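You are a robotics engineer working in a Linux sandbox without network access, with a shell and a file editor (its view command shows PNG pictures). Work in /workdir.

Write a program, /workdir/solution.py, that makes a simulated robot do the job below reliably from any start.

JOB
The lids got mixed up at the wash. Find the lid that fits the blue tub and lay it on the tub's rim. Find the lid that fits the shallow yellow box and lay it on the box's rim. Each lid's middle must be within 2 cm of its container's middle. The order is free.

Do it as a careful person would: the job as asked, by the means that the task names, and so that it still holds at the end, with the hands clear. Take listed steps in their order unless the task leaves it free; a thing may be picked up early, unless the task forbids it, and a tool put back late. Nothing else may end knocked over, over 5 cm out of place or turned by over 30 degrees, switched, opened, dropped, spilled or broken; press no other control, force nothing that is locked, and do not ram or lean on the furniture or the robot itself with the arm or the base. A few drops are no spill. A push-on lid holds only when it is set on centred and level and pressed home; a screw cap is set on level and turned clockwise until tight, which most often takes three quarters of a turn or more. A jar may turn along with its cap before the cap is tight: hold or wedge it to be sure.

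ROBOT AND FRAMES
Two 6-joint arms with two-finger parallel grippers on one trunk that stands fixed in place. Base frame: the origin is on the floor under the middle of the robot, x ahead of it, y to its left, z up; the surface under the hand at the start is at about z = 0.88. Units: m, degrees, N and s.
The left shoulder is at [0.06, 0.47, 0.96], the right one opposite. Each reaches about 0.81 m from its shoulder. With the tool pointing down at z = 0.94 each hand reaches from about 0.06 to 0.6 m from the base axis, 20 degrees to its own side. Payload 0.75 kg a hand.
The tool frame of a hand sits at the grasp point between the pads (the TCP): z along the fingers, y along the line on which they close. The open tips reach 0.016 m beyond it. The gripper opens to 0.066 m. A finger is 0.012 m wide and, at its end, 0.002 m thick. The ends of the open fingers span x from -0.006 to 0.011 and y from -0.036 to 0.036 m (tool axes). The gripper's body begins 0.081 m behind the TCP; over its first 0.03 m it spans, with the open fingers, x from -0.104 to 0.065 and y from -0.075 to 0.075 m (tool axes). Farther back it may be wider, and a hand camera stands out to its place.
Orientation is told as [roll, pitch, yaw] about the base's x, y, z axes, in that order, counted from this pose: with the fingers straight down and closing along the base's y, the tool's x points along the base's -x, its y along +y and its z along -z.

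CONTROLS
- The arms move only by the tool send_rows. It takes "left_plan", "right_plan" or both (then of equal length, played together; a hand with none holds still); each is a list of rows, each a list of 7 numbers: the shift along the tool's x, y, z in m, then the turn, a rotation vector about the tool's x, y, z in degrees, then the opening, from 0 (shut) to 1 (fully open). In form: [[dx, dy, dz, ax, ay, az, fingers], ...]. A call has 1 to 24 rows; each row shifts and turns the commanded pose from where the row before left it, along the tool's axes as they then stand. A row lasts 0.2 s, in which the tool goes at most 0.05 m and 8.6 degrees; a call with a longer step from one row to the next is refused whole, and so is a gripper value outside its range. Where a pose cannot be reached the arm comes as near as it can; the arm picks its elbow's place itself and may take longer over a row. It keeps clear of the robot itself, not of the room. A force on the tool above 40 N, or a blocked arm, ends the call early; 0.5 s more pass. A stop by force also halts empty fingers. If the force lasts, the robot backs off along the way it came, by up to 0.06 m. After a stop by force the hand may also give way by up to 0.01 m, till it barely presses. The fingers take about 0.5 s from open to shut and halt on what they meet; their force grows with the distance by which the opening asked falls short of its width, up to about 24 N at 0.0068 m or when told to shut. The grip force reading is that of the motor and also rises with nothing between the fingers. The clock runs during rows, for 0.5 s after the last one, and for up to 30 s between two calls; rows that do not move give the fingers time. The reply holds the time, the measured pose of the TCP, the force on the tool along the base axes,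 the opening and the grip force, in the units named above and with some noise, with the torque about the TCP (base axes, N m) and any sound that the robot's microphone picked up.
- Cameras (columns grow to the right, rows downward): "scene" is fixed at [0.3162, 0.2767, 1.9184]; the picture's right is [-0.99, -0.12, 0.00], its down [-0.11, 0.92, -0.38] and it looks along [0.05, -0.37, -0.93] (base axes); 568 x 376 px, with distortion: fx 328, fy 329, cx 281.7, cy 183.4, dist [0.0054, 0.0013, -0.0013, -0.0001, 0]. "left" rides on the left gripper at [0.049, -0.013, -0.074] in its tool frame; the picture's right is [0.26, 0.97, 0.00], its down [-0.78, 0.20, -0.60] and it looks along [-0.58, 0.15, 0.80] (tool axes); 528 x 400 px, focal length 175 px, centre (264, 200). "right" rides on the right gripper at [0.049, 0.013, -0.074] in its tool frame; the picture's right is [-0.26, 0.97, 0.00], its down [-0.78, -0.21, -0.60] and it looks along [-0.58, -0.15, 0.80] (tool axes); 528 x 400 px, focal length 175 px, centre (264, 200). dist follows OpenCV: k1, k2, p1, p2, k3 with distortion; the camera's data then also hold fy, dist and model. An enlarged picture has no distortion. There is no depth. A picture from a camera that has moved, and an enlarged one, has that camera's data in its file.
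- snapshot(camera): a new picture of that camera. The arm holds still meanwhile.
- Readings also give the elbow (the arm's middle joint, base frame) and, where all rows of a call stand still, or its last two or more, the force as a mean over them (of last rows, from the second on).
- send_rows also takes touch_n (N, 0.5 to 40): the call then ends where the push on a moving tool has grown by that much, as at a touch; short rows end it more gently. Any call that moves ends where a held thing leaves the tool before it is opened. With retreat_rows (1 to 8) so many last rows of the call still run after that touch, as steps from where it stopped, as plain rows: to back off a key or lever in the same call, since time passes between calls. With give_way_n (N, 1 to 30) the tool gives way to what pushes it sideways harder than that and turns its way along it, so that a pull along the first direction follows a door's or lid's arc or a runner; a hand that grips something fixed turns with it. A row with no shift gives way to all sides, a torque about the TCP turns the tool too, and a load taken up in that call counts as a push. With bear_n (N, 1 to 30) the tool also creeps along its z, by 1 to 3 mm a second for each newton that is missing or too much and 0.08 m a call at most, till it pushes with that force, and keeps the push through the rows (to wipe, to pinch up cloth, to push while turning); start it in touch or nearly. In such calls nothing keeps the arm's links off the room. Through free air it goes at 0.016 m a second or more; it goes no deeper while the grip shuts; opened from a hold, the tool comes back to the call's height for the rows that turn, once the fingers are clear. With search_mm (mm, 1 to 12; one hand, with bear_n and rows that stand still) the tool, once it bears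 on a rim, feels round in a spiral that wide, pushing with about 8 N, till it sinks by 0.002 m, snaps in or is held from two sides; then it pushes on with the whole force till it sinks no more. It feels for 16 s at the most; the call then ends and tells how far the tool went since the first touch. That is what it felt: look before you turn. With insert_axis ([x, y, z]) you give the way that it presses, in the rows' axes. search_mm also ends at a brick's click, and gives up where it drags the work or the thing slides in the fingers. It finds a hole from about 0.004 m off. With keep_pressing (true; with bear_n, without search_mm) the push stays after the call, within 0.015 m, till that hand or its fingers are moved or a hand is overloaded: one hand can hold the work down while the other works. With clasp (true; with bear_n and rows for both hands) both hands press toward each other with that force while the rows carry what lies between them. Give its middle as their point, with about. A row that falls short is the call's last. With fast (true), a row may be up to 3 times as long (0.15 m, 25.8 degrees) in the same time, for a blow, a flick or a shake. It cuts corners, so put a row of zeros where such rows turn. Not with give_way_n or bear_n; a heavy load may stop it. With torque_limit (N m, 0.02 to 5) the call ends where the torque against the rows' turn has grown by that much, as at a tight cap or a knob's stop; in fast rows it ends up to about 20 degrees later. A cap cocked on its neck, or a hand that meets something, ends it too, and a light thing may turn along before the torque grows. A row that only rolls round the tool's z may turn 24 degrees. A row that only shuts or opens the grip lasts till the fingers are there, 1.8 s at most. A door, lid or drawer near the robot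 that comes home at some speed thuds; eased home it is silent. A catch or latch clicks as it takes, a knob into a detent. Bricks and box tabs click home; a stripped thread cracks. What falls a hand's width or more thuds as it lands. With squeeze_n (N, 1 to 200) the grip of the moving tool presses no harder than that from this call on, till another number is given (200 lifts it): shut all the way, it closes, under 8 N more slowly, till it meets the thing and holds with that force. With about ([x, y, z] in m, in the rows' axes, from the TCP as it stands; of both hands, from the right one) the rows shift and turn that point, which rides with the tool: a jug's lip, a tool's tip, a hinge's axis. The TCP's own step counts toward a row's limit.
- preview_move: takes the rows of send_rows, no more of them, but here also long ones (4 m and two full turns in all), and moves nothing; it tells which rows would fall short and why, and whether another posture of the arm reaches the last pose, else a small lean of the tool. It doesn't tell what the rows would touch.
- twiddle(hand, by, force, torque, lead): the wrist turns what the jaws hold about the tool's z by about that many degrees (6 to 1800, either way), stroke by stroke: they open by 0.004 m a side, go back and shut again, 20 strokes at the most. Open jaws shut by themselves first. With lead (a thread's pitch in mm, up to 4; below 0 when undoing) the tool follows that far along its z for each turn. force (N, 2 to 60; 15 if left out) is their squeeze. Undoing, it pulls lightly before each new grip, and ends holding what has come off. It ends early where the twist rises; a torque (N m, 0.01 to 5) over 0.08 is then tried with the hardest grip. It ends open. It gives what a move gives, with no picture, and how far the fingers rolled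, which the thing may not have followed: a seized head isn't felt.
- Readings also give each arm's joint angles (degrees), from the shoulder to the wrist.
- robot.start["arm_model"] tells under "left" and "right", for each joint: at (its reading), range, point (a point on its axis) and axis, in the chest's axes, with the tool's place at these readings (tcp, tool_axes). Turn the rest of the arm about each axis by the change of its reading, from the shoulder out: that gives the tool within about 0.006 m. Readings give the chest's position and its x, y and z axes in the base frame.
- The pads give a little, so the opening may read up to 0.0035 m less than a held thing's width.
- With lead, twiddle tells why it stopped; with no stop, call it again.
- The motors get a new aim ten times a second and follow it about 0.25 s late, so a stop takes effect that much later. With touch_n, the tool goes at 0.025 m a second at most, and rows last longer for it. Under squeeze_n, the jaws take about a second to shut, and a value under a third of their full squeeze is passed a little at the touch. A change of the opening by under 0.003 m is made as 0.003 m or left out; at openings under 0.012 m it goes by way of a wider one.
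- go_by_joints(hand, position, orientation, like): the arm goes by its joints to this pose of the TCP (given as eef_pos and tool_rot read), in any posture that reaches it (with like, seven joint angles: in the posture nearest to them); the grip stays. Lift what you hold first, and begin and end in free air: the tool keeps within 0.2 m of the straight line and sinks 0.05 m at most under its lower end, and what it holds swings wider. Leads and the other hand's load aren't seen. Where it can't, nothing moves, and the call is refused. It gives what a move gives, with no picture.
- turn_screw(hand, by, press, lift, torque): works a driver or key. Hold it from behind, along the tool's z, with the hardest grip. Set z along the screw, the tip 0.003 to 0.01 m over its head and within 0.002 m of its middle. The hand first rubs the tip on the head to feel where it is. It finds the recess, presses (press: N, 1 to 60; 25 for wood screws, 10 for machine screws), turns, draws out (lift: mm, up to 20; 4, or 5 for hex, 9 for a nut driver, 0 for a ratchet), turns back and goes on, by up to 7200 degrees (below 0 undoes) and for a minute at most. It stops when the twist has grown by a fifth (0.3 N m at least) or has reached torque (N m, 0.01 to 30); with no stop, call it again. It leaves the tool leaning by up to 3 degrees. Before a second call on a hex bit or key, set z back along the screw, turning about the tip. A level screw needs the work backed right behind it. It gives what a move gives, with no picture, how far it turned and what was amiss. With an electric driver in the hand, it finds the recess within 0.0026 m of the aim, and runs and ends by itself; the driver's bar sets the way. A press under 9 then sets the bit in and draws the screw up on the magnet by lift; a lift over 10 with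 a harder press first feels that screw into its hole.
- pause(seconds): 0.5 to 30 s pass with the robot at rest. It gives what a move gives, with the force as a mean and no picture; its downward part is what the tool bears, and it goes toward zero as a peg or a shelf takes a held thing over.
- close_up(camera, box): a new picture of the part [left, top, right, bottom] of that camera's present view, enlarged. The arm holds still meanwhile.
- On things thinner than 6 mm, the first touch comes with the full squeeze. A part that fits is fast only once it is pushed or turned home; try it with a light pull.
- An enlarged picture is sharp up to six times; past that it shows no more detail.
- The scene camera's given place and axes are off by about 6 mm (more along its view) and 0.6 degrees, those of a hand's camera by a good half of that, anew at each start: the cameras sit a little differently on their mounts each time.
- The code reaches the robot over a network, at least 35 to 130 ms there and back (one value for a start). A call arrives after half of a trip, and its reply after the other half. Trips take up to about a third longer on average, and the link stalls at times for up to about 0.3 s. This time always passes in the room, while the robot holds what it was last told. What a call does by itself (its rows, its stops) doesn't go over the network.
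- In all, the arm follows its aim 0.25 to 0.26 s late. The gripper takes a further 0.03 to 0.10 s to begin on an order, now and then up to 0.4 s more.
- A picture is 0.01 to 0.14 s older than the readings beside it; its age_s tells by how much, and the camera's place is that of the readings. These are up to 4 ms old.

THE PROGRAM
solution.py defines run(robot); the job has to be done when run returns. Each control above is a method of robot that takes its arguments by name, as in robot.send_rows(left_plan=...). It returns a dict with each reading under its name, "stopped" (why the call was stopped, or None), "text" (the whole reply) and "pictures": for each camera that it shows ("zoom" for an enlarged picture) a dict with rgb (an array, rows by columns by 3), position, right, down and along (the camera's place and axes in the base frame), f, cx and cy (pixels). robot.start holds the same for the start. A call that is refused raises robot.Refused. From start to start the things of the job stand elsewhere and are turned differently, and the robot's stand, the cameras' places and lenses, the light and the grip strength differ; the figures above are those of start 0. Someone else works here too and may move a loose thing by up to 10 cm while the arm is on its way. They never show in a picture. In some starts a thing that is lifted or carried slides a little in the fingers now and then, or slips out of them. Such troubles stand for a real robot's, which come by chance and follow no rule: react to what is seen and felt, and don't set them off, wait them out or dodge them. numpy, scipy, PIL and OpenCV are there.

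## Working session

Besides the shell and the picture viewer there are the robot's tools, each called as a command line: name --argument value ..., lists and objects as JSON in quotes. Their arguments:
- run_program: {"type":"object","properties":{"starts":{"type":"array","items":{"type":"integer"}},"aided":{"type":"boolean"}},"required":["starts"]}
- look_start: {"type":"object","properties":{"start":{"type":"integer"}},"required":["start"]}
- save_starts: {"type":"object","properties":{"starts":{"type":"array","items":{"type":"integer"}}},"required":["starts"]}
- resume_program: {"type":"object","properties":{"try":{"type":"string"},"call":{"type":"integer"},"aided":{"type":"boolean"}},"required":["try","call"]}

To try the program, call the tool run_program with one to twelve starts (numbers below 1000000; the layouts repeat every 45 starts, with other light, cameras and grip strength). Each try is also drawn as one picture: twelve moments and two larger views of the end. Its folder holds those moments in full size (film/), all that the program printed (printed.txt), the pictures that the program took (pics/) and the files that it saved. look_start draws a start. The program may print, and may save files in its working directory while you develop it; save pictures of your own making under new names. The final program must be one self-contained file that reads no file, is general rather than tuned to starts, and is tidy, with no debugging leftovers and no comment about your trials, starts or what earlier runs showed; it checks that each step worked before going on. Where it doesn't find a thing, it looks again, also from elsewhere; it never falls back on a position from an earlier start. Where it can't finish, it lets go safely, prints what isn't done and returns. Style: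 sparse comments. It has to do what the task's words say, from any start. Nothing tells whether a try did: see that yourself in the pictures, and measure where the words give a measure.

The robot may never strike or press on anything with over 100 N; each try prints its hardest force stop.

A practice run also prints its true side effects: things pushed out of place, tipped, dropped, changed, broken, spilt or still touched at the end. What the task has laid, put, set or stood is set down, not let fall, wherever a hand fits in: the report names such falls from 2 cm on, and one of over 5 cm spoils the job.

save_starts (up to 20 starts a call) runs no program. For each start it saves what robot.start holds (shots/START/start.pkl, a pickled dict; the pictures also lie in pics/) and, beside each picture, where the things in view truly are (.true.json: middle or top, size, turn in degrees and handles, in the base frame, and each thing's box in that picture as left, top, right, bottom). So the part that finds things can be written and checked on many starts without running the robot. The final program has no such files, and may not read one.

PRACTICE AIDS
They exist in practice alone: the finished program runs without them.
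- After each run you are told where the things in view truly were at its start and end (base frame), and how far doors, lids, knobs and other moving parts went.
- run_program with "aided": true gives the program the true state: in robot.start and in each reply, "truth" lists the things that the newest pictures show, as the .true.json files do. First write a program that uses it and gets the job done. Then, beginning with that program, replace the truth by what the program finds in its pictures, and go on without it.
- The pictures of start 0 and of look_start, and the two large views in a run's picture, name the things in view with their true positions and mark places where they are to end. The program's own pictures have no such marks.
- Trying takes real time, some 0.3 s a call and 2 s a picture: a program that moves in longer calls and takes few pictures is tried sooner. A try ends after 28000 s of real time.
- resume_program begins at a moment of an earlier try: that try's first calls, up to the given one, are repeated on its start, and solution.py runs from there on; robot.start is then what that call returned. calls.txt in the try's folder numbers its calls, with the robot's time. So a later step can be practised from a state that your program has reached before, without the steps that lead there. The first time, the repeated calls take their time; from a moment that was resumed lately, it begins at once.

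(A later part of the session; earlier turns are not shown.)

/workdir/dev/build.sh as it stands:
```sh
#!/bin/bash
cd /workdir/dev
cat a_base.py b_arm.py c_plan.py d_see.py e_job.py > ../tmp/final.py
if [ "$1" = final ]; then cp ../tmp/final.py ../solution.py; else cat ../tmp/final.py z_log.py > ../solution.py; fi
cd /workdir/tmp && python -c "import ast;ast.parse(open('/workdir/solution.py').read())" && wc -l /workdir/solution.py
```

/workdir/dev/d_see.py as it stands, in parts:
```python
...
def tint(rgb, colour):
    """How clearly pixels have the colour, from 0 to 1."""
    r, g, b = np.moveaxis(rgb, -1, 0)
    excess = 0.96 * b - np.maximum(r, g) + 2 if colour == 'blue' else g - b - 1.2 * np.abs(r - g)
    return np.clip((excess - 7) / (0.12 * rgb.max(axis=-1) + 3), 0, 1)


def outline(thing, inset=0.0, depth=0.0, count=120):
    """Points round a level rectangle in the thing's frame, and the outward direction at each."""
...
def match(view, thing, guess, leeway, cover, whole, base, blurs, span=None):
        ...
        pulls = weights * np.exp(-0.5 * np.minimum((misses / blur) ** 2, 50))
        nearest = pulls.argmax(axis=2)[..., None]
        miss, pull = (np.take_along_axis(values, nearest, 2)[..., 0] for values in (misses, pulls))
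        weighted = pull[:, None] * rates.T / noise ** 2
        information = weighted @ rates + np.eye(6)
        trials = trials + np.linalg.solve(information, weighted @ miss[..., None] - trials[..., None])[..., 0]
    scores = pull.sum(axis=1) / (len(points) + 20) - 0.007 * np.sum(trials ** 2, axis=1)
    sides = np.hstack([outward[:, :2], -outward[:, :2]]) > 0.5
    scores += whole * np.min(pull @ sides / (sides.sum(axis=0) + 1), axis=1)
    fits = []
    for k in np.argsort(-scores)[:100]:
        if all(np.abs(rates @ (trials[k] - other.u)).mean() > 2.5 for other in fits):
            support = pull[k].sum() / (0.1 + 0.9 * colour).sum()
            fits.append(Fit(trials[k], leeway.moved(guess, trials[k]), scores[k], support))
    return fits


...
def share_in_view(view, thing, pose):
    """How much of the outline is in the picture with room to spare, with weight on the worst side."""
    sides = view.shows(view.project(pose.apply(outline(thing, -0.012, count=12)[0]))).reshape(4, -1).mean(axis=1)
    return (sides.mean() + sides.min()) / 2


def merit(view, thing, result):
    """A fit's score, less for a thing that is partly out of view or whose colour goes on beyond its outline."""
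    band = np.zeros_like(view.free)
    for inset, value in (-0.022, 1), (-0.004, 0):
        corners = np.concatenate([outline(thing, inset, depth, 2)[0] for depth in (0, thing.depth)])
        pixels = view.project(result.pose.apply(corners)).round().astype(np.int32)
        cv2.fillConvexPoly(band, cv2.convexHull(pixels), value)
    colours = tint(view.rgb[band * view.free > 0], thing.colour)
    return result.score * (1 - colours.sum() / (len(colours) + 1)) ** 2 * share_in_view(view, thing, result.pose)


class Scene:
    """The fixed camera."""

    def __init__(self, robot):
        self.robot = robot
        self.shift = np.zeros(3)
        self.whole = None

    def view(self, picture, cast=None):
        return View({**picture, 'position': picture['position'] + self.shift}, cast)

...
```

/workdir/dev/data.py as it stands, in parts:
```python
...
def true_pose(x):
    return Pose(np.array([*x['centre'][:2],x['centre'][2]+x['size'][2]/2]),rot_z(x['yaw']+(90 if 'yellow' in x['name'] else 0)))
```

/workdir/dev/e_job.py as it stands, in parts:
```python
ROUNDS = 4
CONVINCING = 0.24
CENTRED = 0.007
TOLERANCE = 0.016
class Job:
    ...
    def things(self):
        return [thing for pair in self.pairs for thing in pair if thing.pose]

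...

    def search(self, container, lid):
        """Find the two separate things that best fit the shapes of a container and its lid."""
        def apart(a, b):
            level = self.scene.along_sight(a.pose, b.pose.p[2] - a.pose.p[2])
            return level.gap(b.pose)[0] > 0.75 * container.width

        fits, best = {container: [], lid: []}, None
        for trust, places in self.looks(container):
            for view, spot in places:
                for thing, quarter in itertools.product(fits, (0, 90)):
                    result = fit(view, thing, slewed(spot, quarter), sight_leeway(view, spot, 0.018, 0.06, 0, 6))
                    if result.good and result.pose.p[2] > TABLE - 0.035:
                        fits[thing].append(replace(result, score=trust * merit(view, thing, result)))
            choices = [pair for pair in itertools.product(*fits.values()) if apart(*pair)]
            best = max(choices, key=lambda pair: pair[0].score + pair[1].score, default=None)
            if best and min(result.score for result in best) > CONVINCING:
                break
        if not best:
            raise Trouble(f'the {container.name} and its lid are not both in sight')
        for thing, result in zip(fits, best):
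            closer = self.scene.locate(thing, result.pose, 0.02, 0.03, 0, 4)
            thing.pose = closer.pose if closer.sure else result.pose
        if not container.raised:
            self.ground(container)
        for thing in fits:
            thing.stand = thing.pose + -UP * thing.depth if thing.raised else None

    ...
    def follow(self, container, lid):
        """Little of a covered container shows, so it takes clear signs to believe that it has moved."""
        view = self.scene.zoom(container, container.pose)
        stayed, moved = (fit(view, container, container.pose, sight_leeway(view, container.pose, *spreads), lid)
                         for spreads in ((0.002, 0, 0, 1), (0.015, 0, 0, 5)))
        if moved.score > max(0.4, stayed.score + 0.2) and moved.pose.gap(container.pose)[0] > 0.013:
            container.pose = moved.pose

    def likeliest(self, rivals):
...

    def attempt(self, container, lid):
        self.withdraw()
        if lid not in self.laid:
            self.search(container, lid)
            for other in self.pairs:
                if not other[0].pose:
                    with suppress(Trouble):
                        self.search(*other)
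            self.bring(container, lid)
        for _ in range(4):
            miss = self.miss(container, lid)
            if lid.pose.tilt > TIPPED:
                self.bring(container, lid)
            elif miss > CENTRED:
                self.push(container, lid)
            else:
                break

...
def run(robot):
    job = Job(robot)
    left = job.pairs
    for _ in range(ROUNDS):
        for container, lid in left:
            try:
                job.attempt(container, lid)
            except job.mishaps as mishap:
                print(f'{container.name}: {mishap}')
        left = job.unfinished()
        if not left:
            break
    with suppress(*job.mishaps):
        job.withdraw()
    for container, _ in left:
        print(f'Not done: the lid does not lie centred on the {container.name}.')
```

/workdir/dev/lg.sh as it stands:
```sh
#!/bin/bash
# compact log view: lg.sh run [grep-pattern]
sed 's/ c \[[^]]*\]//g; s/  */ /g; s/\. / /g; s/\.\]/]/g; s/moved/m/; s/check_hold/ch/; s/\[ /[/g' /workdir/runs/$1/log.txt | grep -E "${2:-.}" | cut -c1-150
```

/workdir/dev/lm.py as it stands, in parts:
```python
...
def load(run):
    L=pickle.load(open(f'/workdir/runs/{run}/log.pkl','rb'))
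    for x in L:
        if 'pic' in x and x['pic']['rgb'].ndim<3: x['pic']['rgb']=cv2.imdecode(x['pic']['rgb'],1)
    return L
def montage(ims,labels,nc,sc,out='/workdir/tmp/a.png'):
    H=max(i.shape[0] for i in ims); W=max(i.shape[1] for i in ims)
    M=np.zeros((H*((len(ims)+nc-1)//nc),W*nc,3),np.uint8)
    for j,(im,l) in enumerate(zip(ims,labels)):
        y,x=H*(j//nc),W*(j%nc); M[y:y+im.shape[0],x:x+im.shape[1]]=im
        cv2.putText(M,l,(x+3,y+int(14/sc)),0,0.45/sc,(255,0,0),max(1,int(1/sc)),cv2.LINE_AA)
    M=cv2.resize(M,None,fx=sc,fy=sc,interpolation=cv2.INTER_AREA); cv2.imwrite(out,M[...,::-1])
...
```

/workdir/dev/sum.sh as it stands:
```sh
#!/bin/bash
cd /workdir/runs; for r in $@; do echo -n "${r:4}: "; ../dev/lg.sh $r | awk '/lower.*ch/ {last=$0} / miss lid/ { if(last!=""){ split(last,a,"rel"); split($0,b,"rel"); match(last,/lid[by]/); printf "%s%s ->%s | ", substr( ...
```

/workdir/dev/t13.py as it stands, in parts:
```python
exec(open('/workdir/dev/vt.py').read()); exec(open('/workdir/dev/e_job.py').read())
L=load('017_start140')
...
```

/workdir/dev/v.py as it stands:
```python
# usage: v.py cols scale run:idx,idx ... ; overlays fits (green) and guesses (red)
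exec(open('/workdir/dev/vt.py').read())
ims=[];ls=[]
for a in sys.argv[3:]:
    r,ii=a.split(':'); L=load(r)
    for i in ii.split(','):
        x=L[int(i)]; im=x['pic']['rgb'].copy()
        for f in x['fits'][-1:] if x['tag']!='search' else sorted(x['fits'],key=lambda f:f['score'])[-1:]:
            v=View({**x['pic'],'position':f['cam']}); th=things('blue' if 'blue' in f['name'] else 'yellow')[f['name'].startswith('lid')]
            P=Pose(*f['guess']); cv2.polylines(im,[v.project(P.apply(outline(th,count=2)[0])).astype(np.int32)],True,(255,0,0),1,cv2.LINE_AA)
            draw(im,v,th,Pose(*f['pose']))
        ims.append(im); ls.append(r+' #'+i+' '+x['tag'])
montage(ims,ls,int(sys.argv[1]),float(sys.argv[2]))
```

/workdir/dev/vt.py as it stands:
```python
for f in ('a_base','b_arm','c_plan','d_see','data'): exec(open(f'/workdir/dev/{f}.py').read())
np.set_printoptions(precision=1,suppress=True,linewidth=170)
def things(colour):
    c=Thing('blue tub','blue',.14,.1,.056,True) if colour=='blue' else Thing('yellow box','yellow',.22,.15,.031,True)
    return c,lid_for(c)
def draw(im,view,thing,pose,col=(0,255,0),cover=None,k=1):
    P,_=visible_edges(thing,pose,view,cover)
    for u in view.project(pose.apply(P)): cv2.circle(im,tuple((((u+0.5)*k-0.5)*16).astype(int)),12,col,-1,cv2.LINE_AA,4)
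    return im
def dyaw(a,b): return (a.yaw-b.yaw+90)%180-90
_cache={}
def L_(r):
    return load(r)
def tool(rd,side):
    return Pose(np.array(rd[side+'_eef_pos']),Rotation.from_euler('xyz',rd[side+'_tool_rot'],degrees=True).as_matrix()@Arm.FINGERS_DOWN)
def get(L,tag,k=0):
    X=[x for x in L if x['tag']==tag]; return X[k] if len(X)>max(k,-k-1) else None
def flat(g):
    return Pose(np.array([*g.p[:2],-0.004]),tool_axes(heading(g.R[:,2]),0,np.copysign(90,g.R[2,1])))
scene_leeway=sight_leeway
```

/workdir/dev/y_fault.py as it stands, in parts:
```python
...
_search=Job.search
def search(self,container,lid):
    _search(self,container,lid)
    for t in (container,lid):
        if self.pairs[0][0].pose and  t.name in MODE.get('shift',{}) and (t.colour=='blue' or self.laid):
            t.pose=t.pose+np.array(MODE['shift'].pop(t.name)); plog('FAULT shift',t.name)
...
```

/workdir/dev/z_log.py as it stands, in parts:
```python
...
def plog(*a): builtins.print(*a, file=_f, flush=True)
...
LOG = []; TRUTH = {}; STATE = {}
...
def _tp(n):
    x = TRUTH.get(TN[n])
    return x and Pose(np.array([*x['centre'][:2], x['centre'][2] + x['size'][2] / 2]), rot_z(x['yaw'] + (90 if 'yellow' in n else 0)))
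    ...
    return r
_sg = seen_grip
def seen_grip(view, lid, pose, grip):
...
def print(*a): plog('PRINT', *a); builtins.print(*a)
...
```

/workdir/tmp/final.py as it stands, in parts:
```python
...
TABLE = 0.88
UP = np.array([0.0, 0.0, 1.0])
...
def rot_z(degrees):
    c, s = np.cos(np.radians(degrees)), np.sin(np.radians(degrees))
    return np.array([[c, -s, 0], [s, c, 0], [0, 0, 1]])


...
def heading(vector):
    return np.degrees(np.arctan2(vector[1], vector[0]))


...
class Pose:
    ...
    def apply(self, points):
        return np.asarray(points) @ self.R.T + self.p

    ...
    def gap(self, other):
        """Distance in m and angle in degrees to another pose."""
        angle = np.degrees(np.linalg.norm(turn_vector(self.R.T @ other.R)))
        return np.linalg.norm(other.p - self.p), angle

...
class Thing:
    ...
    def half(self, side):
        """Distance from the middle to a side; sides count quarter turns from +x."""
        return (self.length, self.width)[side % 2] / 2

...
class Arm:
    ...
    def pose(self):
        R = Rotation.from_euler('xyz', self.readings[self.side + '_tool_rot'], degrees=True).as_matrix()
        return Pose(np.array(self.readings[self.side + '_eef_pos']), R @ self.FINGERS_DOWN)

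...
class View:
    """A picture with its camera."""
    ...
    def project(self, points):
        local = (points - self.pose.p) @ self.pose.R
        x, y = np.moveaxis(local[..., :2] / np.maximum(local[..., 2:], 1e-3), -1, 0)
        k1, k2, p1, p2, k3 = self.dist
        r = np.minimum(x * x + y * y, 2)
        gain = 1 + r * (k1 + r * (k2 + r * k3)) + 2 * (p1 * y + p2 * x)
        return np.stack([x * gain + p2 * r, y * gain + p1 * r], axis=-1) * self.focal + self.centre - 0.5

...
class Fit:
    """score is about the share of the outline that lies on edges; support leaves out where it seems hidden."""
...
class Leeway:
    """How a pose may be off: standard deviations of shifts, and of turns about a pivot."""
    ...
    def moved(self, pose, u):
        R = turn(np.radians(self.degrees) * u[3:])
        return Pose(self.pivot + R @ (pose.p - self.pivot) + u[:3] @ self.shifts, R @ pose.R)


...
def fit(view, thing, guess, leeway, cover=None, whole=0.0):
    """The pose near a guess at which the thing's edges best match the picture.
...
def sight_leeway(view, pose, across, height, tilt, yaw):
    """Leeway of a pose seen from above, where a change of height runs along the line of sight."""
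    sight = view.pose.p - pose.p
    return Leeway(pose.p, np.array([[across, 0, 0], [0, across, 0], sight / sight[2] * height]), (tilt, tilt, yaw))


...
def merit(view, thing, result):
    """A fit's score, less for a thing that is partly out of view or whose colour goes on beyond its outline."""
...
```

```bash
cd /workdir/dev; python - <<'E'
s=open('e_job.py').read()
old='''        if moved.score > max(0.4, stayed.score + 0.2) and moved.pose.gap(container.pose)[0] > 0.013:
            container.pose = moved.pose
'''
new='''        clearly = not stayed.good and moved.score > max(0.4, stayed.score + 0.2)
        if clearly and moved.pose.gap(container.pose)[0] > 0.013:
            container.pose = moved.pose
'''
assert old in s
open('e_job.py','w').write(s.replace(old,new))
E
cat > t38.py <<'E'
exec(open('/workdir/dev/vt.py').read())
from multiprocessing import Pool
def one(a):
    r,i,col=a[:3]; x=load(r)[i]; f=x['fits'][0]; c,l=things(col)
    V=lambda rgb:View({**x['pic'],'rgb':rgb,'position':f['cam']},f['cast']); v=V(x['pic']['rgb']); g=Pose(*f['guess']); lw=Leeway(*f['leeway'])
    P=fit(v,l,g,lw,None,.3).pose
    rng=np.random.default_rng(i+int(r.split('start')[1])); out=[]
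    for k in range(6):
        d=P.R@rot_z(90*rng.integers(4)+rng.normal(0,12))[:,0]
        ext=np.abs(d@P.R[:,0])*l.half(0)+np.abs(d@P.R[:,1])*l.half(1)-rng.uniform(0.005,0.045); e=np.cross(UP,d)
        a_=np.linspace(0,6.28,200)[:,None]; poly=v.project(P.p+d*(ext+.25)+.25*(np.cos(a_)*d+np.sin(a_)*e))
        im=x['pic']['rgb'].copy(); cv2.fillConvexPoly(im,poly.astype(np.int32),(55,52,48),cv2.LINE_AA); w=V(im)
        row=[]
        for wh in (0,.3):
            q=fit(w,l,g,lw,None,wh); row+=[(q.pose.p[2]-P.p[2])*1000,np.linalg.norm((q.pose.p-P.p)[:2])*1000,q.good]
        out.append(row)
    return out
if __name__=='__main__':
    R=pickle.load(open('/workdir/tmp/aims.pkl','rb'))
    O=np.concatenate(Pool(2).map(one,R)); P=lambda v:np.percentile(v,[0,2,10,50,90,98,100]).round().astype(int)
    for j in (0,3): print('z',P(O[:,j]),(abs(O[:,j])>20).sum(),'xy',P(O[:,j+1]),(O[:,j+1]>12).sum(),'good',O[:,j+2].mean(),len(O))
E
time OMP_NUM_THREADS=1 OPENBLAS_NUM_THREADS=1 python t38.py; cat cover.py; ls ../shots | wc -l
```

```text
z [-49 -32  -6   0   2   5  20] 12 xy [ 0  0  0  0  4 22 44] 16 good 1.0 342
z [-48 -35  -8   0   2   7  34] 21 xy [ 0  0  0  0  9 28 57] 28 good 1.0 342
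__name__='x'
exec(open('/workdir/dev/plantest.py').read())
rng=np.random.default_rng(0)
r,th=load(0); rd=dict(r.start); arms=[Arm(r,s,rd) for s in('left','right')]
base=[t.pose for t in th]; bad=0;N=int(sys.argv[1]);cs=[]
for n in range(N):
    sh=np.array([rng.choice([0,0,0.05]),rng.choice([-0.1,-0.05,0,0.05]),0])
    for t,p in zip(th,base): t.pose=p+sh
    while True:
        p=np.array([rng.uniform(0.34,0.5),th[1].pose.p[1]-rng.uniform(0.14,0.26),0.936])
        if np.hypot(*(p-th[2].pose.p)[:2])>0.19: break
    th[0].pose=Pose(p,rot_z(rng.uniform(-90,90)))
    g=plan_grasp(arms,th[1],th[0],th[2:])
    if g is None: bad+=1; print('NONE',sh[:2],p[:2],round(th[0].pose.yaw))
    else:
        cs.append(g.cost); side=(g.side+2*g.end)%4
        o=th[0].pose.R@rot_z(90*side)[:,0]; m=th[0].pose.p
        if plan_push(arms,m+o*(th[0].half(side)+0.045),m+o*th[0].half(side),th) is None: print('nopush',sh[:2],p[:2],round(th[0].pose.yaw),side)
print(bad,N,np.percentile(cs,[10,50,90,99]))
164
real	1m18.557s
user	2m16.798s
sys	0m1.721s
```

```bash
cd /workdir/dev; sed -i 's/    scores += whole \* np.min(pull @ sides \/ (sides.sum(axis=0) + 1), axis=1)$/    scores += whole * np.min(pull @ sides \/ (sides.sum(axis=0) + 1), axis=1) ** 2/' d_see.py; grep -n 'scores += whole' d_see.py; sed -i 's/^CF=.*/CF=[(0.3,.02,4),(0.5,.02,4)]/' t35.py; sed -i 's/for wh in (0,.3)/for wh in (.3,.5)/' t38.py; export OMP_NUM_THREADS=1 OPENBLAS_NUM_THREADS=1; python t35.py; python t38.py
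```

```text
203:    scores += whole * np.min(pull @ sides / (sides.sum(axis=0) + 1), axis=1) ** 2
blue (0.3, 0.02, 4) real [-12 -10  -7  -1  13  16  17] perturbed [-16 -11  -8   0  14  17  19] 0
blue (0.5, 0.02, 4) real [-12 -10  -7  -1  13  16  17] perturbed [-16 -10  -8   0  15  17  19] 0
yellow (0.3, 0.02, 4) real [-10 -10  -8  -3   6  11  17] perturbed [-13 -12  -7  -2   6  12  15] 0
yellow (0.5, 0.02, 4) real [-10 -10  -8  -3   6  11  17] perturbed [-13 -12  -7  -2   6  12  15] 0
z [-48 -32  -6   0   2   7  34] 15 xy [ 0  0  0  0  7 26 57] 21 good 1.0 342
z [-48 -35  -8   0   2   7  34] 16 xy [ 0  0  0  0  7 27 57] 24 good 1.0 342
```

```bash
cd /workdir/dev; ./build.sh; ls ../shots | sort -n | tr '\n' ' '; ls ../shots/0 ../shots/0/pics; cat > t39.py <<'E'
exec(open('/workdir/dev/vt.py').read())
out=[]
for s in sorted(map(int,os.listdir('/workdir/shots'))):
    st=pickle.load(open(f'/workdir/shots/{s}/start.pkl','rb')); pic=st['pictures']['scene']
    im=np.asarray(pic['rgb']); v=View(pic)
    # crop round the work area
    c=v.project(np.array([[0.5,-0.08,0.98]]))[0]; out.append((s,im,v.pose.p))
pickle.dump(out,open('/workdir/tmp/sc.pkl','wb'))
P=np.array([o[2] for o in out]); print(np.percentile(P,[0,10,50,90,100],axis=0).round(2))
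print([(o[0],o[2].round(2).tolist()) for o in out if o[2][0]>0.6][:30])
E
python t39.py | cut -c1-1500; python -c "
import json,glob
print(json.load(open(glob.glob('/workdir/runs/041_start482/pics/*scene.json')[0])))"
```

```text
1267 /workdir/solution.py
0 1 2 3 4 5 6 7 8 9 10 11 12 13 14 15 16 17 18 19 20 21 22 23 24 25 26 27 28 29 30 31 32 33 34 35 36 37 38 39 40 41 42 43 45 46 47 49 50 51 52 53 54 55 56 57 58 59 60 61 62 63 64 90 91 92 93 94 95 96 97 98 99 100 101 102 103 104 105 106 107 108 109 135 225 226 227 228 229 230 231 232 233 234 235 236 237 238 239 240 241 242 243 244 270 271 272 273 274 275 276 277 278 279 280 281 282 283 284 285 286 287 288 289 315 316 317 318 319 320 321 322 323 324 325 326 327 328 329 330 331 332 333 334 360 361 362 363 364 365 366 367 368 369 370 371 372 373 374 375 376 377 378 379 ../shots/0:
pics
start.pkl

../shots/0/pics:
000_left.json
000_left.png
000_left.true.json
000_right.json
000_right.png
000_right.true.json
000_scene.json
000_scene.png
000_scene.true.json
[[-0.  -0.4  1.9]
 [ 0.1 -0.2  2. ]
 [ 0.3 -0.   2. ]
 [ 0.4  0.2  2.1]
 [ 0.5  0.3  2.3]]
[]
{'position': [0.4719, 0.4952, 2.047], 'right': [-0.9991, 0.0415, 0.0], 'down': [0.037, 0.8904, -0.4536], 'along': [-0.0188, -0.4532, -0.8912], 'f': 410.1, 'cx': 281.7, 'cy': 183.4, 'fy': 411.4, 'dist': [0.0054, 0.0013, -0.0013, -0.0001, 0], 'model': 'radial', 'age_s': 0.091}
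```

```bash
cd /workdir/dev; cat > t40.py <<'E'
exec(open('/workdir/dev/vt.py').read())
out=pickle.load(open('/workdir/tmp/sc.pkl','rb'))
out.sort(key=lambda o:-(o[2][0]+0.4*o[2][1]))
montage([o[1] for o in out[:12]],['%d %s'%(o[0],o[2].round(2)) for o in out[:12]],4,0.55)
E
python t40.py
```

```text
(no output)
```

View /workdir/tmp/a.png

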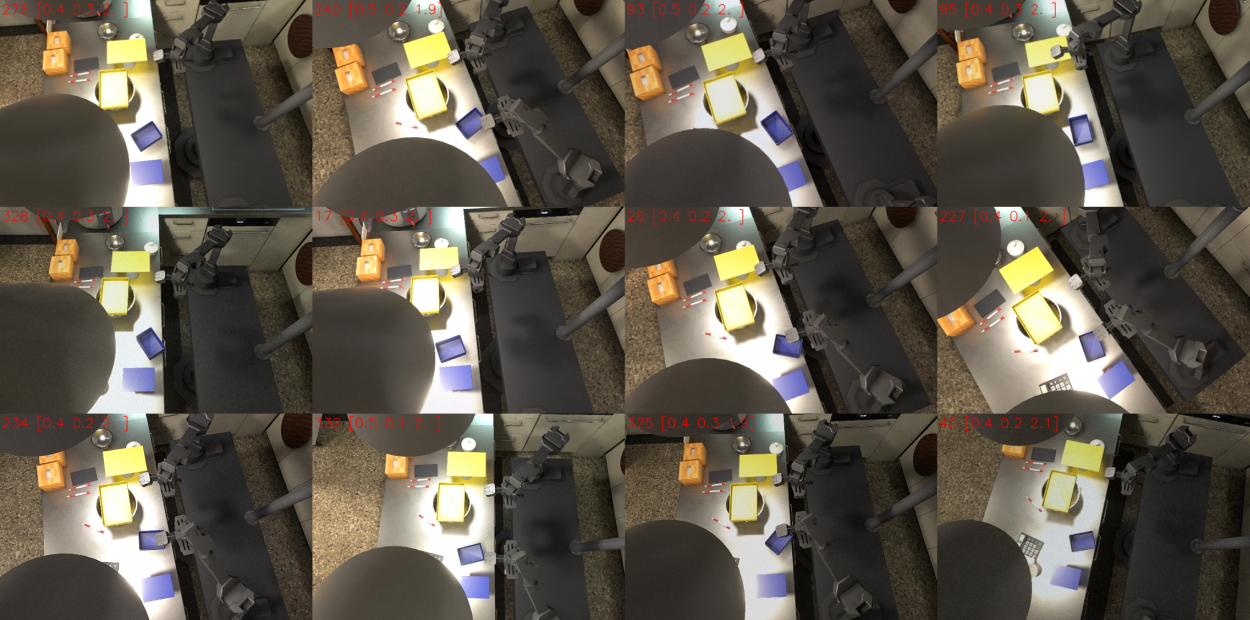

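run_program --starts '[482,33,276,328,240,93]' --aided true

```text
start 482: the program ran to its end; ended at 177 s after 149 calls; force stops 0; side effects: none; picture: runs/043_start482/film.png
truly, at the start (base frame, m): blue tub lid middle [0.52, 0.32, 1.009], turned -180.0 degrees; blue tub middle [0.595, 0.062, 0.908], turned 4.0 degrees; yellow food box lid middle [0.58, -0.35, 1.009], turned 90.0 degrees; yellow food box middle [0.66, -0.12, 1.006], turned 180.0 degrees; measuring cup middle [0.58, -0.35, 0.943], turned 90.0 degrees
truly, at the end (base frame, m): blue tub lid middle [0.591, 0.064, 0.938], turned -175.0 degrees; blue tub middle [0.595, 0.062, 0.908], turned 4.0 degrees; yellow food box lid middle [0.66, -0.116, 1.022], turned 0.0 degrees; yellow food box middle [0.66, -0.12, 1.006], turned 180.0 degrees; sugar pot lid middle [0.52, -0.504, 0.915], turned 90.0 degrees
truly, parts that move: calculator clear key slides from 0 (shut) to 2 (open) mm: -0 at the start, -0 to -0 on the way, -0 at the end; calculator zero key slides from 0 (shut) to 2 (open) mm: -0 at the start, -0 to -0 on the way, -0 at the end; calculator divide key slides from 0 (shut) to 2 (open) mm: -0 at the start, -0 to -0 on the way, -0 at the end; calculator two key slides from 0 (shut) to 2 (open) mm: -0 at the start, -0 to -0 on the way, -0 at the end; calculator one key slides from 0 (shut) to 2 (open) mm: -0 at the start, -0 to -0 on the way, -0 at the end; calculator three key slides from 0 (shut) to 2 (open) mm: -0 at the start, -0 to -0 on the way, -0 at the end; calculator five key slides from 0 (shut) to 2 (open) mm: -0 at the start, -0 to -0 on the way, -0 at the end; calculator four key slides from 0 (shut) to 2 (open) mm: -0 at the start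, -0 to -0 on the way, -0 at the end

start 33: the program ran to its end; ended at 170 s after 150 calls; force stops 0; side effects: none; picture: runs/043_start33/film.png
truly, at the start (base frame, m): blue tub lid middle [0.42, 0.22, 1.009], turned -180.0 degrees; blue tub middle [0.373, -0.029, 0.908], turned 97.0 degrees; yellow food box lid middle [0.48, -0.45, 1.009], turned 90.0 degrees; yellow food box middle [0.56, -0.22, 1.006], turned 180.0 degrees; sugar pot middle [0.42, 0.22, 0.942], turned 90.0 degrees; mixing bowl middle [0.56, -0.22, 0.935], turned 90.0 degrees; measuring cup middle [0.48, -0.45, 0.943], turned 90.0 degrees; calculator equals key middle [0.62, 0.087, 0.899], slid to -0.0 (shut 0.0, open 0.002); calculator divide key middle [0.625, 0.11, 0.899], slid to -0.0 (shut 0.0, open 0.002); mug middle [0.617, 0.216, 0.936], turned -85.0 degrees; calculator zero key middle [0.63, 0.134, 0.899], slid to -0.0 (shut 0.0, open 0.002); calculator plus key middle [0.643, 0.082, 0.899], slid to -0.0 (shut 0.0, open 0.002); calculator clear key middle [0.635, 0.157, 0.899], slid to -0.0 (shut 0.0, open 0.002); calculator three key middle [0.648, 0.106, 0.899], slid to -0.0 (shut 0.0, open 0.002); calculator two key middle [0.653, 0.129, 0.899], slid to -0.0 (shut 0.0, open 0.002); calculator minus key middle [0.666, 0.077, 0.899], slid to -0.0 (shut 0.0, open 0.002)
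truly, at the end (base frame, m): blue tub lid middle [0.373, -0.027, 0.936], turned -83.0 degrees; blue tub middle [0.373, -0.029, 0.908], turned 97.0 degrees; yellow food box lid middle [0.559, -0.216, 1.022], turned -180.0 degrees; yellow food box middle [0.56, -0.22, 1.006], turned -180.0 degrees; sugar pot lid middle [0.42, -0.612, 0.915], turned 90.0 degrees; measuring cup middle [0.48, -0.45, 0.943], turned 90.0 degrees
truly, parts that move: calculator equals key slides from 0 (shut) to 2 (open) mm: -0 at the start, -0 to -0 on the way, -0 at the end; calculator divide key slides from 0 (shut) to 2 (open) mm: -0 at the start, -0 to -0 on the way, -0 at the end; calculator zero key slides from 0 (shut) to 2 (open) mm: -0 at the start, -0 to -0 on the way, -0 at the end; calculator plus key slides from 0 (shut) to 2 (open) mm: -0 at the start, -0 to -0 on the way, -0 at the end; calculator clear key slides from 0 (shut) to 2 (open) mm: -0 at the start, -0 to -0 on the way, -0 at the end; calculator three key slides from 0 (shut) to 2 (open) mm: -0 at the start, -0 to -0 on the way, -0 at the end; calculator two key slides from 0 (shut) to 2 (open) mm: -0 at the start, -0 to -0 on the way, -0 at the end; calculator minus key slides from 0 (shut) to 2 (open) mm: -0 at the start, -0 to -0 on the way, -0 at the end

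start 276: the program ran to its end; ended at 151 s after 137 calls; force stops 0; side effects: none; picture: runs/043_start276/film.png
truly, at the start (base frame, m): blue tub lid middle [0.47, 0.22, 1.009], turned -180.0 degrees; blue tub middle [0.459, 0.029, 0.908], turned -152.0 degrees; yellow food box lid middle [0.53, -0.45, 1.009], turned 90.0 degrees; yellow food box middle [0.61, -0.22, 1.006], turned 180.0 degrees; sugar pot middle [0.47, 0.22, 0.942], turned 90.0 degrees; measuring cup middle [0.53, -0.45, 0.943], turned 90.0 degrees; mixing bowl middle [0.61, -0.22, 0.935], turned 90.0 degrees; mug middle [0.667, 0.216, 0.936], turned -85.0 degrees; top counter drawer middle [0.593, 0.449, 0.744], slid to 0.0 (shut 0.0, open 0.46)
truly, at the end (base frame, m): blue tub lid middle [0.459, 0.029, 0.936], turned -151.0 degrees; blue tub middle [0.459, 0.029, 0.908], turned -152.0 degrees; yellow food box lid middle [0.61, -0.217, 1.022], turned -179.0 degrees; yellow food box middle [0.61, -0.22, 1.006], turned -180.0 degrees; sugar pot lid middle [0.47, -0.608, 0.915], turned 90.0 degrees; measuring cup middle [0.53, -0.45, 0.943], turned 90.0 degrees
truly, parts that move: top counter drawer slides from 0 (shut) to 460 (open) mm: 0 at the start, 0 to 0 on the way, 0 at the end; calculator divide key slides from 0 (shut) to 2 (open) mm: -0 at the start, -0 to -0 on the way, -0 at the end; calculator equals key slides from 0 (shut) to 2 (open) mm: -0 at the start, -0 to -0 on the way, -0 at the end; calculator plus key slides from 0 (shut) to 2 (open) mm: -0 at the start, -0 to -0 on the way, -0 at the end; calculator five key slides from 0 (shut) to 2 (open) mm: -0 at the start, -0 to -0 on the way, -0 at the end; calculator six key slides from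 0 (shut) to 2 (open) mm: -0 at the start, -0 to -0 on the way, -0 at the end; calculator minus key slides from 0 (shut) to 2 (open) mm: -0 at the start, -0 to -0 on the way, -0 at the end; calculator three key slides from 0 (shut) to 2 (open) mm: -0 at the start, -0 to -0 on the way, -0 at the end

start 328: the program ran to its end; ended at 170 s after 147 calls; force stops 0; side effects: none; picture: runs/043_start328/film.png
truly, at the start (base frame, m): blue tub lid middle [0.47, 0.17, 1.009], turned -180.0 degrees; blue tub middle [0.417, -0.031, 0.908], turned -57.0 degrees; yellow food box lid middle [0.53, -0.5, 1.009], turned 90.0 degrees; yellow food box middle [0.61, -0.27, 1.006], turned 180.0 degrees; sugar pot middle [0.47, 0.17, 0.942], turned 90.0 degrees; mixing bowl middle [0.61, -0.27, 0.935], turned 90.0 degrees; measuring cup middle [0.53, -0.5, 0.943], turned 90.0 degrees; top counter drawer middle [0.593, 0.399, 0.744], slid to 0.0 (shut 0.0, open 0.46); mug middle [0.667, 0.166, 0.936], turned -85.0 degrees
truly, at the end (base frame, m): blue tub lid middle [0.419, -0.031, 0.936], turned 122.0 degrees; blue tub middle [0.417, -0.031, 0.908], turned -57.0 degrees; yellow food box lid middle [0.611, -0.27, 1.022], turned 180.0 degrees; yellow food box middle [0.61, -0.27, 1.006], turned 180.0 degrees; sugar pot lid middle [0.409, -0.7, 0.915], turned 90.0 degrees; measuring cup middle [0.53, -0.5, 0.943], turned 90.0 degrees
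truly, parts that move: top counter drawer slides from 0 (shut) to 460 (open) mm: 0 at the start, 0 to 0 on the way, 0 at the end; calculator zero key slides from 0 (shut) to 2 (open) mm: -0 at the start, -0 to -0 on the way, -0 at the end; calculator one key slides from 0 (shut) to 2 (open) mm: -0 at the start, -0 to -0 on the way, -0 at the end; calculator four key slides from 0 (shut) to 2 (open) mm: -0 at the start, -0 to -0 on the way, -0 at the end; calculator seven key slides from 0 (shut) to 2 (open) mm: -0 at the start, -0 to -0 on the way, -0 at the end; calculator divide key slides from 0 (shut) to 2 (open) mm: -0 at the start, -0 to -0 on the way, -0 at the end; calculator clear key slides from 0 (shut) to 2 (open) mm: -0 at the start, -0 to -0 on the way, -0 at the end; calculator equals key slides from 0 (shut) to 2 (open) mm: -0 at the start, -0 to -0 on the way, -0 at the end

start 240: the program ran to its end; ended at 154 s after 145 calls; force stops 0; side effects: none; picture: runs/043_start240/film.png
truly, at the start (base frame, m): blue tub lid middle [0.42, 0.27, 1.009], turned -180.0 degrees; blue tub middle [0.393, 0.026, 0.908], turned -161.0 degrees; yellow food box lid middle [0.48, -0.4, 1.009], turned 90.0 degrees; yellow food box middle [0.56, -0.17, 1.006], turned 180.0 degrees; sugar pot middle [0.42, 0.27, 0.942], turned 90.0 degrees; mixing bowl middle [0.56, -0.17, 0.935], turned 90.0 degrees; measuring cup middle [0.48, -0.4, 0.943], turned 90.0 degrees; calculator equals key middle [0.62, 0.137, 0.899], slid to -0.0 (shut 0.0, open 0.002); calculator divide key middle [0.625, 0.16, 0.899], slid to -0.0 (shut 0.0, open 0.002); mug middle [0.617, 0.266, 0.936], turned -85.0 degrees
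truly, at the end (base frame, m): blue tub lid middle [0.394, 0.029, 0.936], turned -160.0 degrees; blue tub middle [0.394, 0.026, 0.908], turned -161.0 degrees; yellow food box lid middle [0.559, -0.17, 1.022], turned -179.0 degrees; yellow food box middle [0.56, -0.17, 1.006], turned -180.0 degrees; sugar pot lid middle [0.385, -0.6, 0.915], turned 90.0 degrees; measuring cup middle [0.48, -0.4, 0.943], turned 90.0 degrees
truly, parts that move: calculator equals key slides from 0 (shut) to 2 (open) mm: -0 at the start, -0 to -0 on the way, -0 at the end; calculator divide key slides from 0 (shut) to 2 (open) mm: -0 at the start, -0 to -0 on the way, -0 at the end; calculator two key slides from 0 (shut) to 2 (open) mm: -0 at the start, -0 to -0 on the way, -0 at the end; calculator three key slides from 0 (shut) to 2 (open) mm: -0 at the start, -0 to -0 on the way, -0 at the end; calculator plus key slides from 0 (shut) to 2 (open) mm: -0 at the start, -0 to -0 on the way, -0 at the end; calculator five key slides from 0 (shut) to 2 (open) mm: -0 at the start, -0 to -0 on the way, -0 at the end; calculator six key slides from 0 (shut) to 2 (open) mm: -0 at the start, -0 to -0 on the way, -0 at the end; calculator minus key slides from 0 (shut) to 2 (open) mm: -0 at the start, -0 to -0 on the way, -0 at the end

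start 93: the program ran to its end; ended at 154 s after 126 calls; force stops 0; side effects: none; picture: runs/043_start93/film.png
truly, at the start (base frame, m): blue tub lid middle [0.42, 0.22, 1.009], turned -180.0 degrees; blue tub middle [0.375, -0.017, 0.908], turned -74.0 degrees; yellow food box lid middle [0.48, -0.45, 1.009], turned 90.0 degrees; yellow food box middle [0.56, -0.22, 1.006], turned 180.0 degrees; sugar pot middle [0.42, 0.22, 0.942], turned 90.0 degrees; mixing bowl middle [0.56, -0.22, 0.935], turned 90.0 degrees; measuring cup middle [0.48, -0.45, 0.943], turned 90.0 degrees; mug middle [0.617, 0.216, 0.936], turned -85.0 degrees; top counter drawer middle [0.543, 0.449, 0.744], slid to 0.0 (shut 0.0, open 0.46)
truly, at the end (base frame, m): blue tub lid middle [0.42, 0.22, 1.009], turned -180.0 degrees; blue tub middle [0.375, -0.017, 0.908], turned -74.0 degrees; yellow food box lid middle [0.56, -0.221, 1.022], turned 179.0 degrees; yellow food box middle [0.56, -0.22, 1.006], turned 180.0 degrees; sugar pot lid middle [0.42, -0.69, 0.915], turned 90.0 degrees; measuring cup middle [0.48, -0.45, 0.943], turned 90.0 degrees
truly, parts that move: top counter drawer slides from 0 (shut) to 460 (open) mm: 0 at the start, 0 to 0 on the way, 0 at the end; calculator equals key slides from 0 (shut) to 2 (open) mm: -0 at the start, -0 to -0 on the way, -0 at the end; calculator divide key slides from 0 (shut) to 2 (open) mm: -0 at the start, -0 to -0 on the way, -0 at the end; calculator plus key slides from 0 (shut) to 2 (open) mm: -0 at the start, -0 to -0 on the way, -0 at the end; calculator zero key slides from 0 (shut) to 2 (open) mm: -0 at the start, -0 to -0 on the way, -0 at the end; calculator three key slides from 0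 (shut) to 2 (open) mm: -0 at the start, -0 to -0 on the way, -0 at the end; calculator minus key slides from 0 (shut) to 2 (open) mm: -0 at the start, -0 to -0 on the way, -0 at the end; order book cover turns from 0 (shut) to 170 (open) degrees: -0 at the start, -0 to -0 on the way, -0 at the end
blue tub: the lid of the blue tub is not where it was seen
blue tub: the lid of the blue tub is not where it was seen
blue tub: the lid of the blue tub is not where it was seen
blue tub: the lid of the blue tub is not where it was seen
Not done: the lid does not lie centred on the blue tub.
```

```bash
cd /workdir/runs; ../dev/sum.sh 043_start*[0-9]; cd ../dev; ./lg.sh 043_start93 'lidb|PRINT' | head -8; python - <<'E'
exec(open('/workdir/dev/vt.py').read())
L=load('043_start93')
for i,x in enumerate(L[:18]):
    T=x['truth'].get('blue tub lid')
    print(i,x['tag'][-28:],[(f['name'][:3]+f['name'].split()[-2][0],round(f['score'],2),round(f['support'],2),(f['pose'][0]*1000).round().astype(int).tolist(),round(heading(f['pose'][1][:,0]))) for f in x['fits'] if f['score']>.17 and 'blue' in f['name']])
E
```

```text
start240: b [26 -2 22] y1 t6 -> [27 -2 7] y1 t2 | y [1 -31 11] y0 t3 -> [2 -31 6] y-0 t2 | pushes 2 
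start276: b [22 -1 23] y1 t7 -> [24 -0 7] y1 t2 | y [0 -39 12] y0 t3 -> [0 -39 6] y-0 t2 | pushes 2 
start328: b [-30 3 23] y0 t9 -> [-33 2 7] y0 t2 | y [0 -33 11] y0 t3 -> [0 -34 6] y-0 t2 | pushes 2 
start33: b [2 19 12] y0 t8 -> [2 20 7] y-1 t3 | y [-3 -43 11] y1 t3 -> [-3 -43 6] y1 t2 | pushes 2  NOTE attempt/bring/take/approach None [('left hand
start482: b [-33 0 16] y0 t9 -> [-34 0 7] y0 t2 | y [-3 -32 13] y0 t4 -> [-4 -33 6] y0 t2 | pushes 2  NOTE attempt/miss/withdraw None [('left hand out o
start93: y [-1 -30 14] y0 t3 -> [-1 -30 6] y-0 t2 | pushes 1  PRINT blue tub: the lid of the blue tub is not whe PRINT blue tub: the lid of the blue tub is not whe PRINT blue tub: the lid of the blue tub is not whe PRINT blue tub: the lid of the blue tub is not whe PRINT Not done: the lid does not lie centred on th
 #13 take/approach/place_tool/sv lidb s0.25 u0.44 m [0.8 5.9 -7.6] 0.5 err [-64 10 -7] 
PRINT blue tub: the lid of the blue tub is not where it was seen
 #49 take/approach/place_tool/sv lidb s0.16 u0.32 BAD m [-14.8 3.9 -6.7] 1.2 err [-79 8 -6] 
PRINT blue tub: the lid of the blue tub is not where it was seen
 #59 take/approach/place_tool/sv lidb s0.24 u0.43 m [4.9 -1.8 -3.7] 0.5 err [-60 2 -3] 
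PRINT blue tub: the lid of the blue tub is not where it was seen
 #69 take/approach/place_tool/sv lidb s0.21 u0.40 BAD m [-2.4 3 1.7] 1.0 err [-67 7 0] 
PRINT blue tub: the lid of the blue tub is not where it was seen
0 attempt/search/looks []
1 attempt/search [('blub', np.float64(0.62), np.float32(0.69), [371, -14, 934], 106), ('blub', np.float64(0.32), np.float32(0.51), [345, -3, 913], -163), ('lidb', np.float64(0.41), np.float32(0.56), [361, -52, 722], 107), ('lidb', np.float64(0.35), np.float32(0.55), [339, -21, 838], -163)]
2 attempt/search [('blub', np.float64(0.21), np.float32(0.28), [375, 216, 848], 90), ('lidb', np.float64(0.37), np.float32(0.53), [369, 215, 742], 90), ('lidb', np.float64(0.28), np.float32(0.53), [355, 224, 1012], -179)]
3 attempt/search [('blub', np.float64(0.56), np.float32(0.69), [371, -14, 934], 106), ('blub', np.float64(0.31), np.float32(0.52), [345, -3, 914], -163), ('lidb', np.float64(0.36), np.float32(0.49), [365, -28, 879], 107), ('lidb', np.float64(0.32), np.float32(0.54), [339, -21, 839], -163)]
4 attempt/search [('blub', np.float64(0.63), np.float32(0.7), [371, -14, 933], 106)]
5 attempt/search [('lidb', np.float64(0.34), np.float32(0.55), [355, 224, 1012], -179)]
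6 attempt/search/looks []
7 attempt/search []
8 attempt/search []
9 attempt/search []
10 attempt/search []
11 attempt/search []
12 e/approach/lookout/hand_view []
13 ol/survey/hand_fit/hand_view [('lidb', np.float64(0.25), np.float32(0.44), [356, 230, 1006], -179)]
14 attempt/search/looks []
15 attempt/search []
16 attempt/search []
17 attempt/search []
```

```bash
cd /workdir/dev; python v.py 3 0.8 043_start93:0,5,13
```

```text
(no output)
```

View /workdir/tmp/a.png

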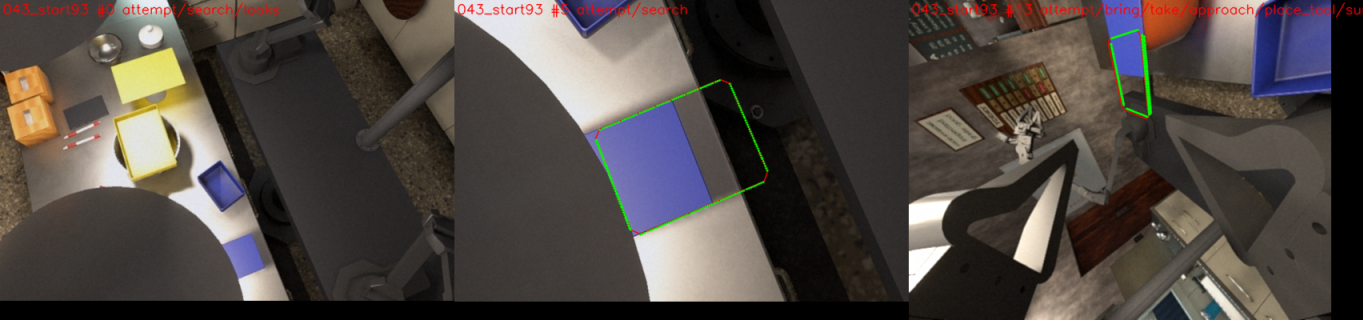

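```bash
cd /workdir/dev; cat > t41.py <<'E'
exec(open('/workdir/dev/vt.py').read())
c,l=things('blue')
for r in ('043_start93','043_start240'):
  L=load(r)
  for i in (1,2,3,5):
    x=L[i]; f=x['fits'][-1]; v=View({**x['pic'],'position':f['cam']},f['cast']); T=true_pose(x['truth']['blue tub lid'])
    if np.linalg.norm(f['guess'][0][:2]-T.p[:2])>0.12: continue
    q=fit(v,l,T,sight_leeway(v,T,0.018,0.06,0,6)); print(r,i,'guess',(f['guess'][0]*1000).round(),'true start: %.2f %.2f merit %.2f'%(q.score,q.support,merit(v,l,q)),(q.pose.p*1000).round())
    for f in x['fits']:
        if f['name'].startswith('lid'): print('    logged %.2f %.2f merit %.2f'%(f['score'],f['support'],merit(v,l,Fit(0,Pose(*f['pose']),f['score'],f['support']))),(f['pose'][0]*1000).round())
E
python t41.py
cat > t42.py <<'E'
exec(open('/workdir/dev/vt.py').read())
from multiprocessing import Pool
def one(r):
    best={}
    for x in load(r)[:12]:
        if x['tag']!='attempt/search' or len(x['fits'])<2: continue
        f=x['fits'][0]; v=View({**x['pic'],'position':f['cam']},f['cast'])
        for f in x['fits']:
            th=things('blue' if 'blue' in f['name'] else 'yellow')[f['name'].startswith('lid')]; q=Fit(0,Pose(*f['pose']),f['score'],f['support'])
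            if q.good and q.pose.p[2]>TABLE-.035: best[th.name]=max(best.get(th.name,(0,)),(merit(v,th,q),q.score,q.support))
    return r,best
if __name__=='__main__':
    rs={}
    for p in sorted(glob.glob('/workdir/runs/0[234]*/log.pkl')): r=os.path.basename(os.path.dirname(p)); rs[r.split('start')[1]]=r
    R=Pool(2).map(one,list(rs.values()))
    for n in R[0][1]:
        A=sorted((round(float(b[n][0]),2),r) for r,b in R if n in b); print(n,len(A),A[:6],A[len(A)//2][0])
E
python t42.py
```

```text
043_start93 2 guess [378. 235. 890.] true start: 0.46 0.81 merit 0.46 [ 417.  225. 1012.]
    logged 0.37 0.53 merit 0.35 [369. 215. 742.]
    logged 0.28 0.53 merit 0.28 [ 355.  224. 1012.]
043_start93 5 guess [ 355.  224. 1012.] true start: 0.46 0.81 merit 0.46 [ 417.  225. 1012.]
    logged 0.34 0.55 merit 0.34 [ 355.  224. 1012.]
043_start240 2 guess [375. 274. 890.] true start: 0.41 0.81 merit 0.41 [ 416.  257. 1006.]
    logged 0.36 0.73 merit 0.36 [379. 278. 885.]
    logged 0.37 0.81 merit 0.37 [ 416.  257. 1004.]
043_start240 5 guess [ 416.  257. 1004.] true start: 0.41 0.80 merit 0.41 [ 416.  257. 1006.]
    logged 0.41 0.80 merit 0.41 [ 416.  257. 1006.]
```

```bash
cd /workdir/dev; sed -i "s/for n in R\[0\]\[1\]:/for n in max((b for r,b in R),key=len):/; s/runs\/0\[234\]\*/runs\/0[1234]*/; s/x\['tag'\]!='attempt\/search' or len(x\['fits'\])<2/not x['tag'].endswith('search') or len(x.get('fits',[]))<2/" t42.py; OMP_NUM_THREADS=1 python t42.py
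```

```text
multiprocessing.pool.RemoteTraceback: 
"""
Traceback (most recent call last):
  File "/workdir/dev/t42.py", line 9, in one
    th=things('blue' if 'blue' in f['name'] else 'yellow')[f['name'].startswith('lid')]; q=Fit(0,Pose(*f['pose']),f['score'],f['support'])
                                                                                                                             ~^^^^^^^^^^^
KeyError: 'support'
"""

The above exception was the direct cause of the following exception:

Traceback (most recent call last):
  File "/workdir/dev/t42.py", line 15, in <module>
    R=Pool(2).map(one,list(rs.values()))
KeyError: 'support'
```

```bash
cd /workdir/dev; sed -i "s/f\['support'\])$/f.get('support',1))/" t42.py; OMP_NUM_THREADS=1 python t42.py 2>&1 | tail -5
```

```text
blue tub 39 [(0.43, '043_start482'), (0.45, '013_start0'), (0.45, '032_start117'), (0.46, '039_start35'), (0.47, '013_start17'), (0.5, '031_start69')] 0.56
lid of the blue tub 39 [(0.32, '043_start93'), (0.44, '043_start240'), (0.5, '013_start4'), (0.52, '028_start188'), (0.53, '040_start225'), (0.54, '032_start117')] 0.58
yellow box 39 [(0.32, '027_start189'), (0.32, '031_start70'), (0.34, '043_start482'), (0.36, '013_start17'), (0.36, '028_start279'), (0.36, '043_start93')] 0.4
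lid of the yellow box 39 [(0.3, '028_start279'), (0.3, '033_start76'), (0.31, '027_start189'), (0.31, '031_start69'), (0.31, '040_start65'), (0.32, '027_start184')] 0.37
```

```bash
cd /workdir/dev; sed -e "s/(merit(v,th,q),q.score,q.support))/(merit(v,th,q)*q.score\/q.support,q.score\/q.support))/; s/runs\/0\[1234\]\*/runs\/0[234]*/; s/A=sorted((round(float(b\[n\]\[0\]),2),r)/A=sorted((round(float(b[n][0]),2),round(float(b[n][1]),2),r[9:])/; s/A\[len(A)\/\/2\]\[0\]/A[len(A)\/\/2]/" t42.py > t43.py; OMP_NUM_THREADS=1 python t43.py 2>&1 | tail -5
```

```text
lid of the blue tub 35 [(0.24, 0.75, '93'), (0.4, 0.9, '240'), (0.48, 0.92, '188'), (0.49, 0.92, '225'), (0.49, 0.92, '49'), (0.5, 0.77, '189')] (0.52, 0.92, '75')
blue tub 35 [(0.31, 0.72, '482'), (0.36, 0.81, '117'), (0.39, 0.86, '35'), (0.4, 0.79, '69'), (0.41, 0.77, '196'), (0.42, 0.8, '76')] (0.47, 0.83, '66')
yellow box 35 [(0.26, 0.76, '482'), (0.29, 0.89, '70'), (0.29, 0.9, '189'), (0.3, 0.81, '328'), (0.32, 0.9, '279'), (0.33, 0.76, '180')] (0.36, 0.89, '53')
lid of the yellow box 35 [(0.21, 0.61, '180'), (0.24, 0.82, '279'), (0.27, 0.87, '189'), (0.28, 0.92, '76'), (0.29, 0.92, '184'), (0.29, 0.92, '65')] (0.33, 0.92, '34')
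```

```bash
cd /workdir/dev; python - <<'E'
s=open('d_see.py').read()
old=s[s.index('def merit('):s.index('class Scene')]
new='''def merit(view, thing, result):
    """A fit's score, less for a thing that is partly hidden or out of view, or whose colour goes on beyond it."""
    band = np.zeros_like(view.free)
    for inset, value in (-0.022, 1), (-0.004, 0):
        corners = np.concatenate([outline(thing, inset, depth, 2)[0] for depth in (0, thing.depth)])
        pixels = view.project(result.pose.apply(corners)).round().astype(np.int32)
        cv2.fillConvexPoly(band, cv2.convexHull(pixels), value)
    colours = tint(view.rgb[band * view.free > 0], thing.colour)
    shown = min(1, 1.2 * result.score / result.support) * share_in_view(view, thing, result.pose)
    return result.score * shown * (1 - colours.sum() / (len(colours) + 1)) ** 2


'''
open('d_see.py','w').write(s.replace(old,new))
s=open('e_job.py').read()
for a,b in [('ROUNDS = 4\nCONVINCING = 0.24\n','# For each round of attempts, the merit at which a search stops looking further.\nCONVINCING = (0.24, 0.32, 0.4, 0.48)\n'),
 ('def search(self, container, lid):','def search(self, container, lid, convincing):'),
 ('for result in best) > CONVINCING:','for result in best) > convincing:'),
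 ('def attempt(self, container, lid):','def attempt(self, container, lid, convincing):'),
 ('            self.search(container, lid)\n','            self.search(container, lid, convincing)\n'),
 ('self.search(*other)','self.search(*other, convincing)'),
 ('for _ in range(ROUNDS):','for convincing in CONVINCING:'),
 ('job.attempt(container, lid)','job.attempt(container, lid, convincing)')]:
    assert s.count(a)==1,a
    s=s.replace(a,b)
open('e_job.py','w').write(s)
s=open('y_fault.py').read()
s=s.replace("def search(self,container,lid):\n    _search(self,container,lid)","def search(self,container,lid,cv):\n    _search(self,container,lid,cv)")
open('y_fault.py','w').write(s)
s=open('z_log.py').read()
s=s.replace("_sg = seen_grip","_se = Job.search\ndef search(self, c, l, cv):\n    n = len(LOG); _se(self, c, l, cv); plog('  search', c.colour, cv, 'pics', len(LOG) - n, 'hand', sum('hand_view' in x['tag'] for x in LOG[n:]), *[((t.pose.p - _tp(t.name).p) * 1000).round() for t in (c, l) if _tp(t.name)])\nJob.search = search\n_sg = seen_grip")
open('z_log.py','w').write(s)
E
tail -c 200 d_see.py | cat -A | tail -4; ./build.sh
```

```text
        sight = self.whole.pose.p - pose.p$
        return pose + sight / sight[2] * rise$
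$
$
1272 /workdir/solution.py
```

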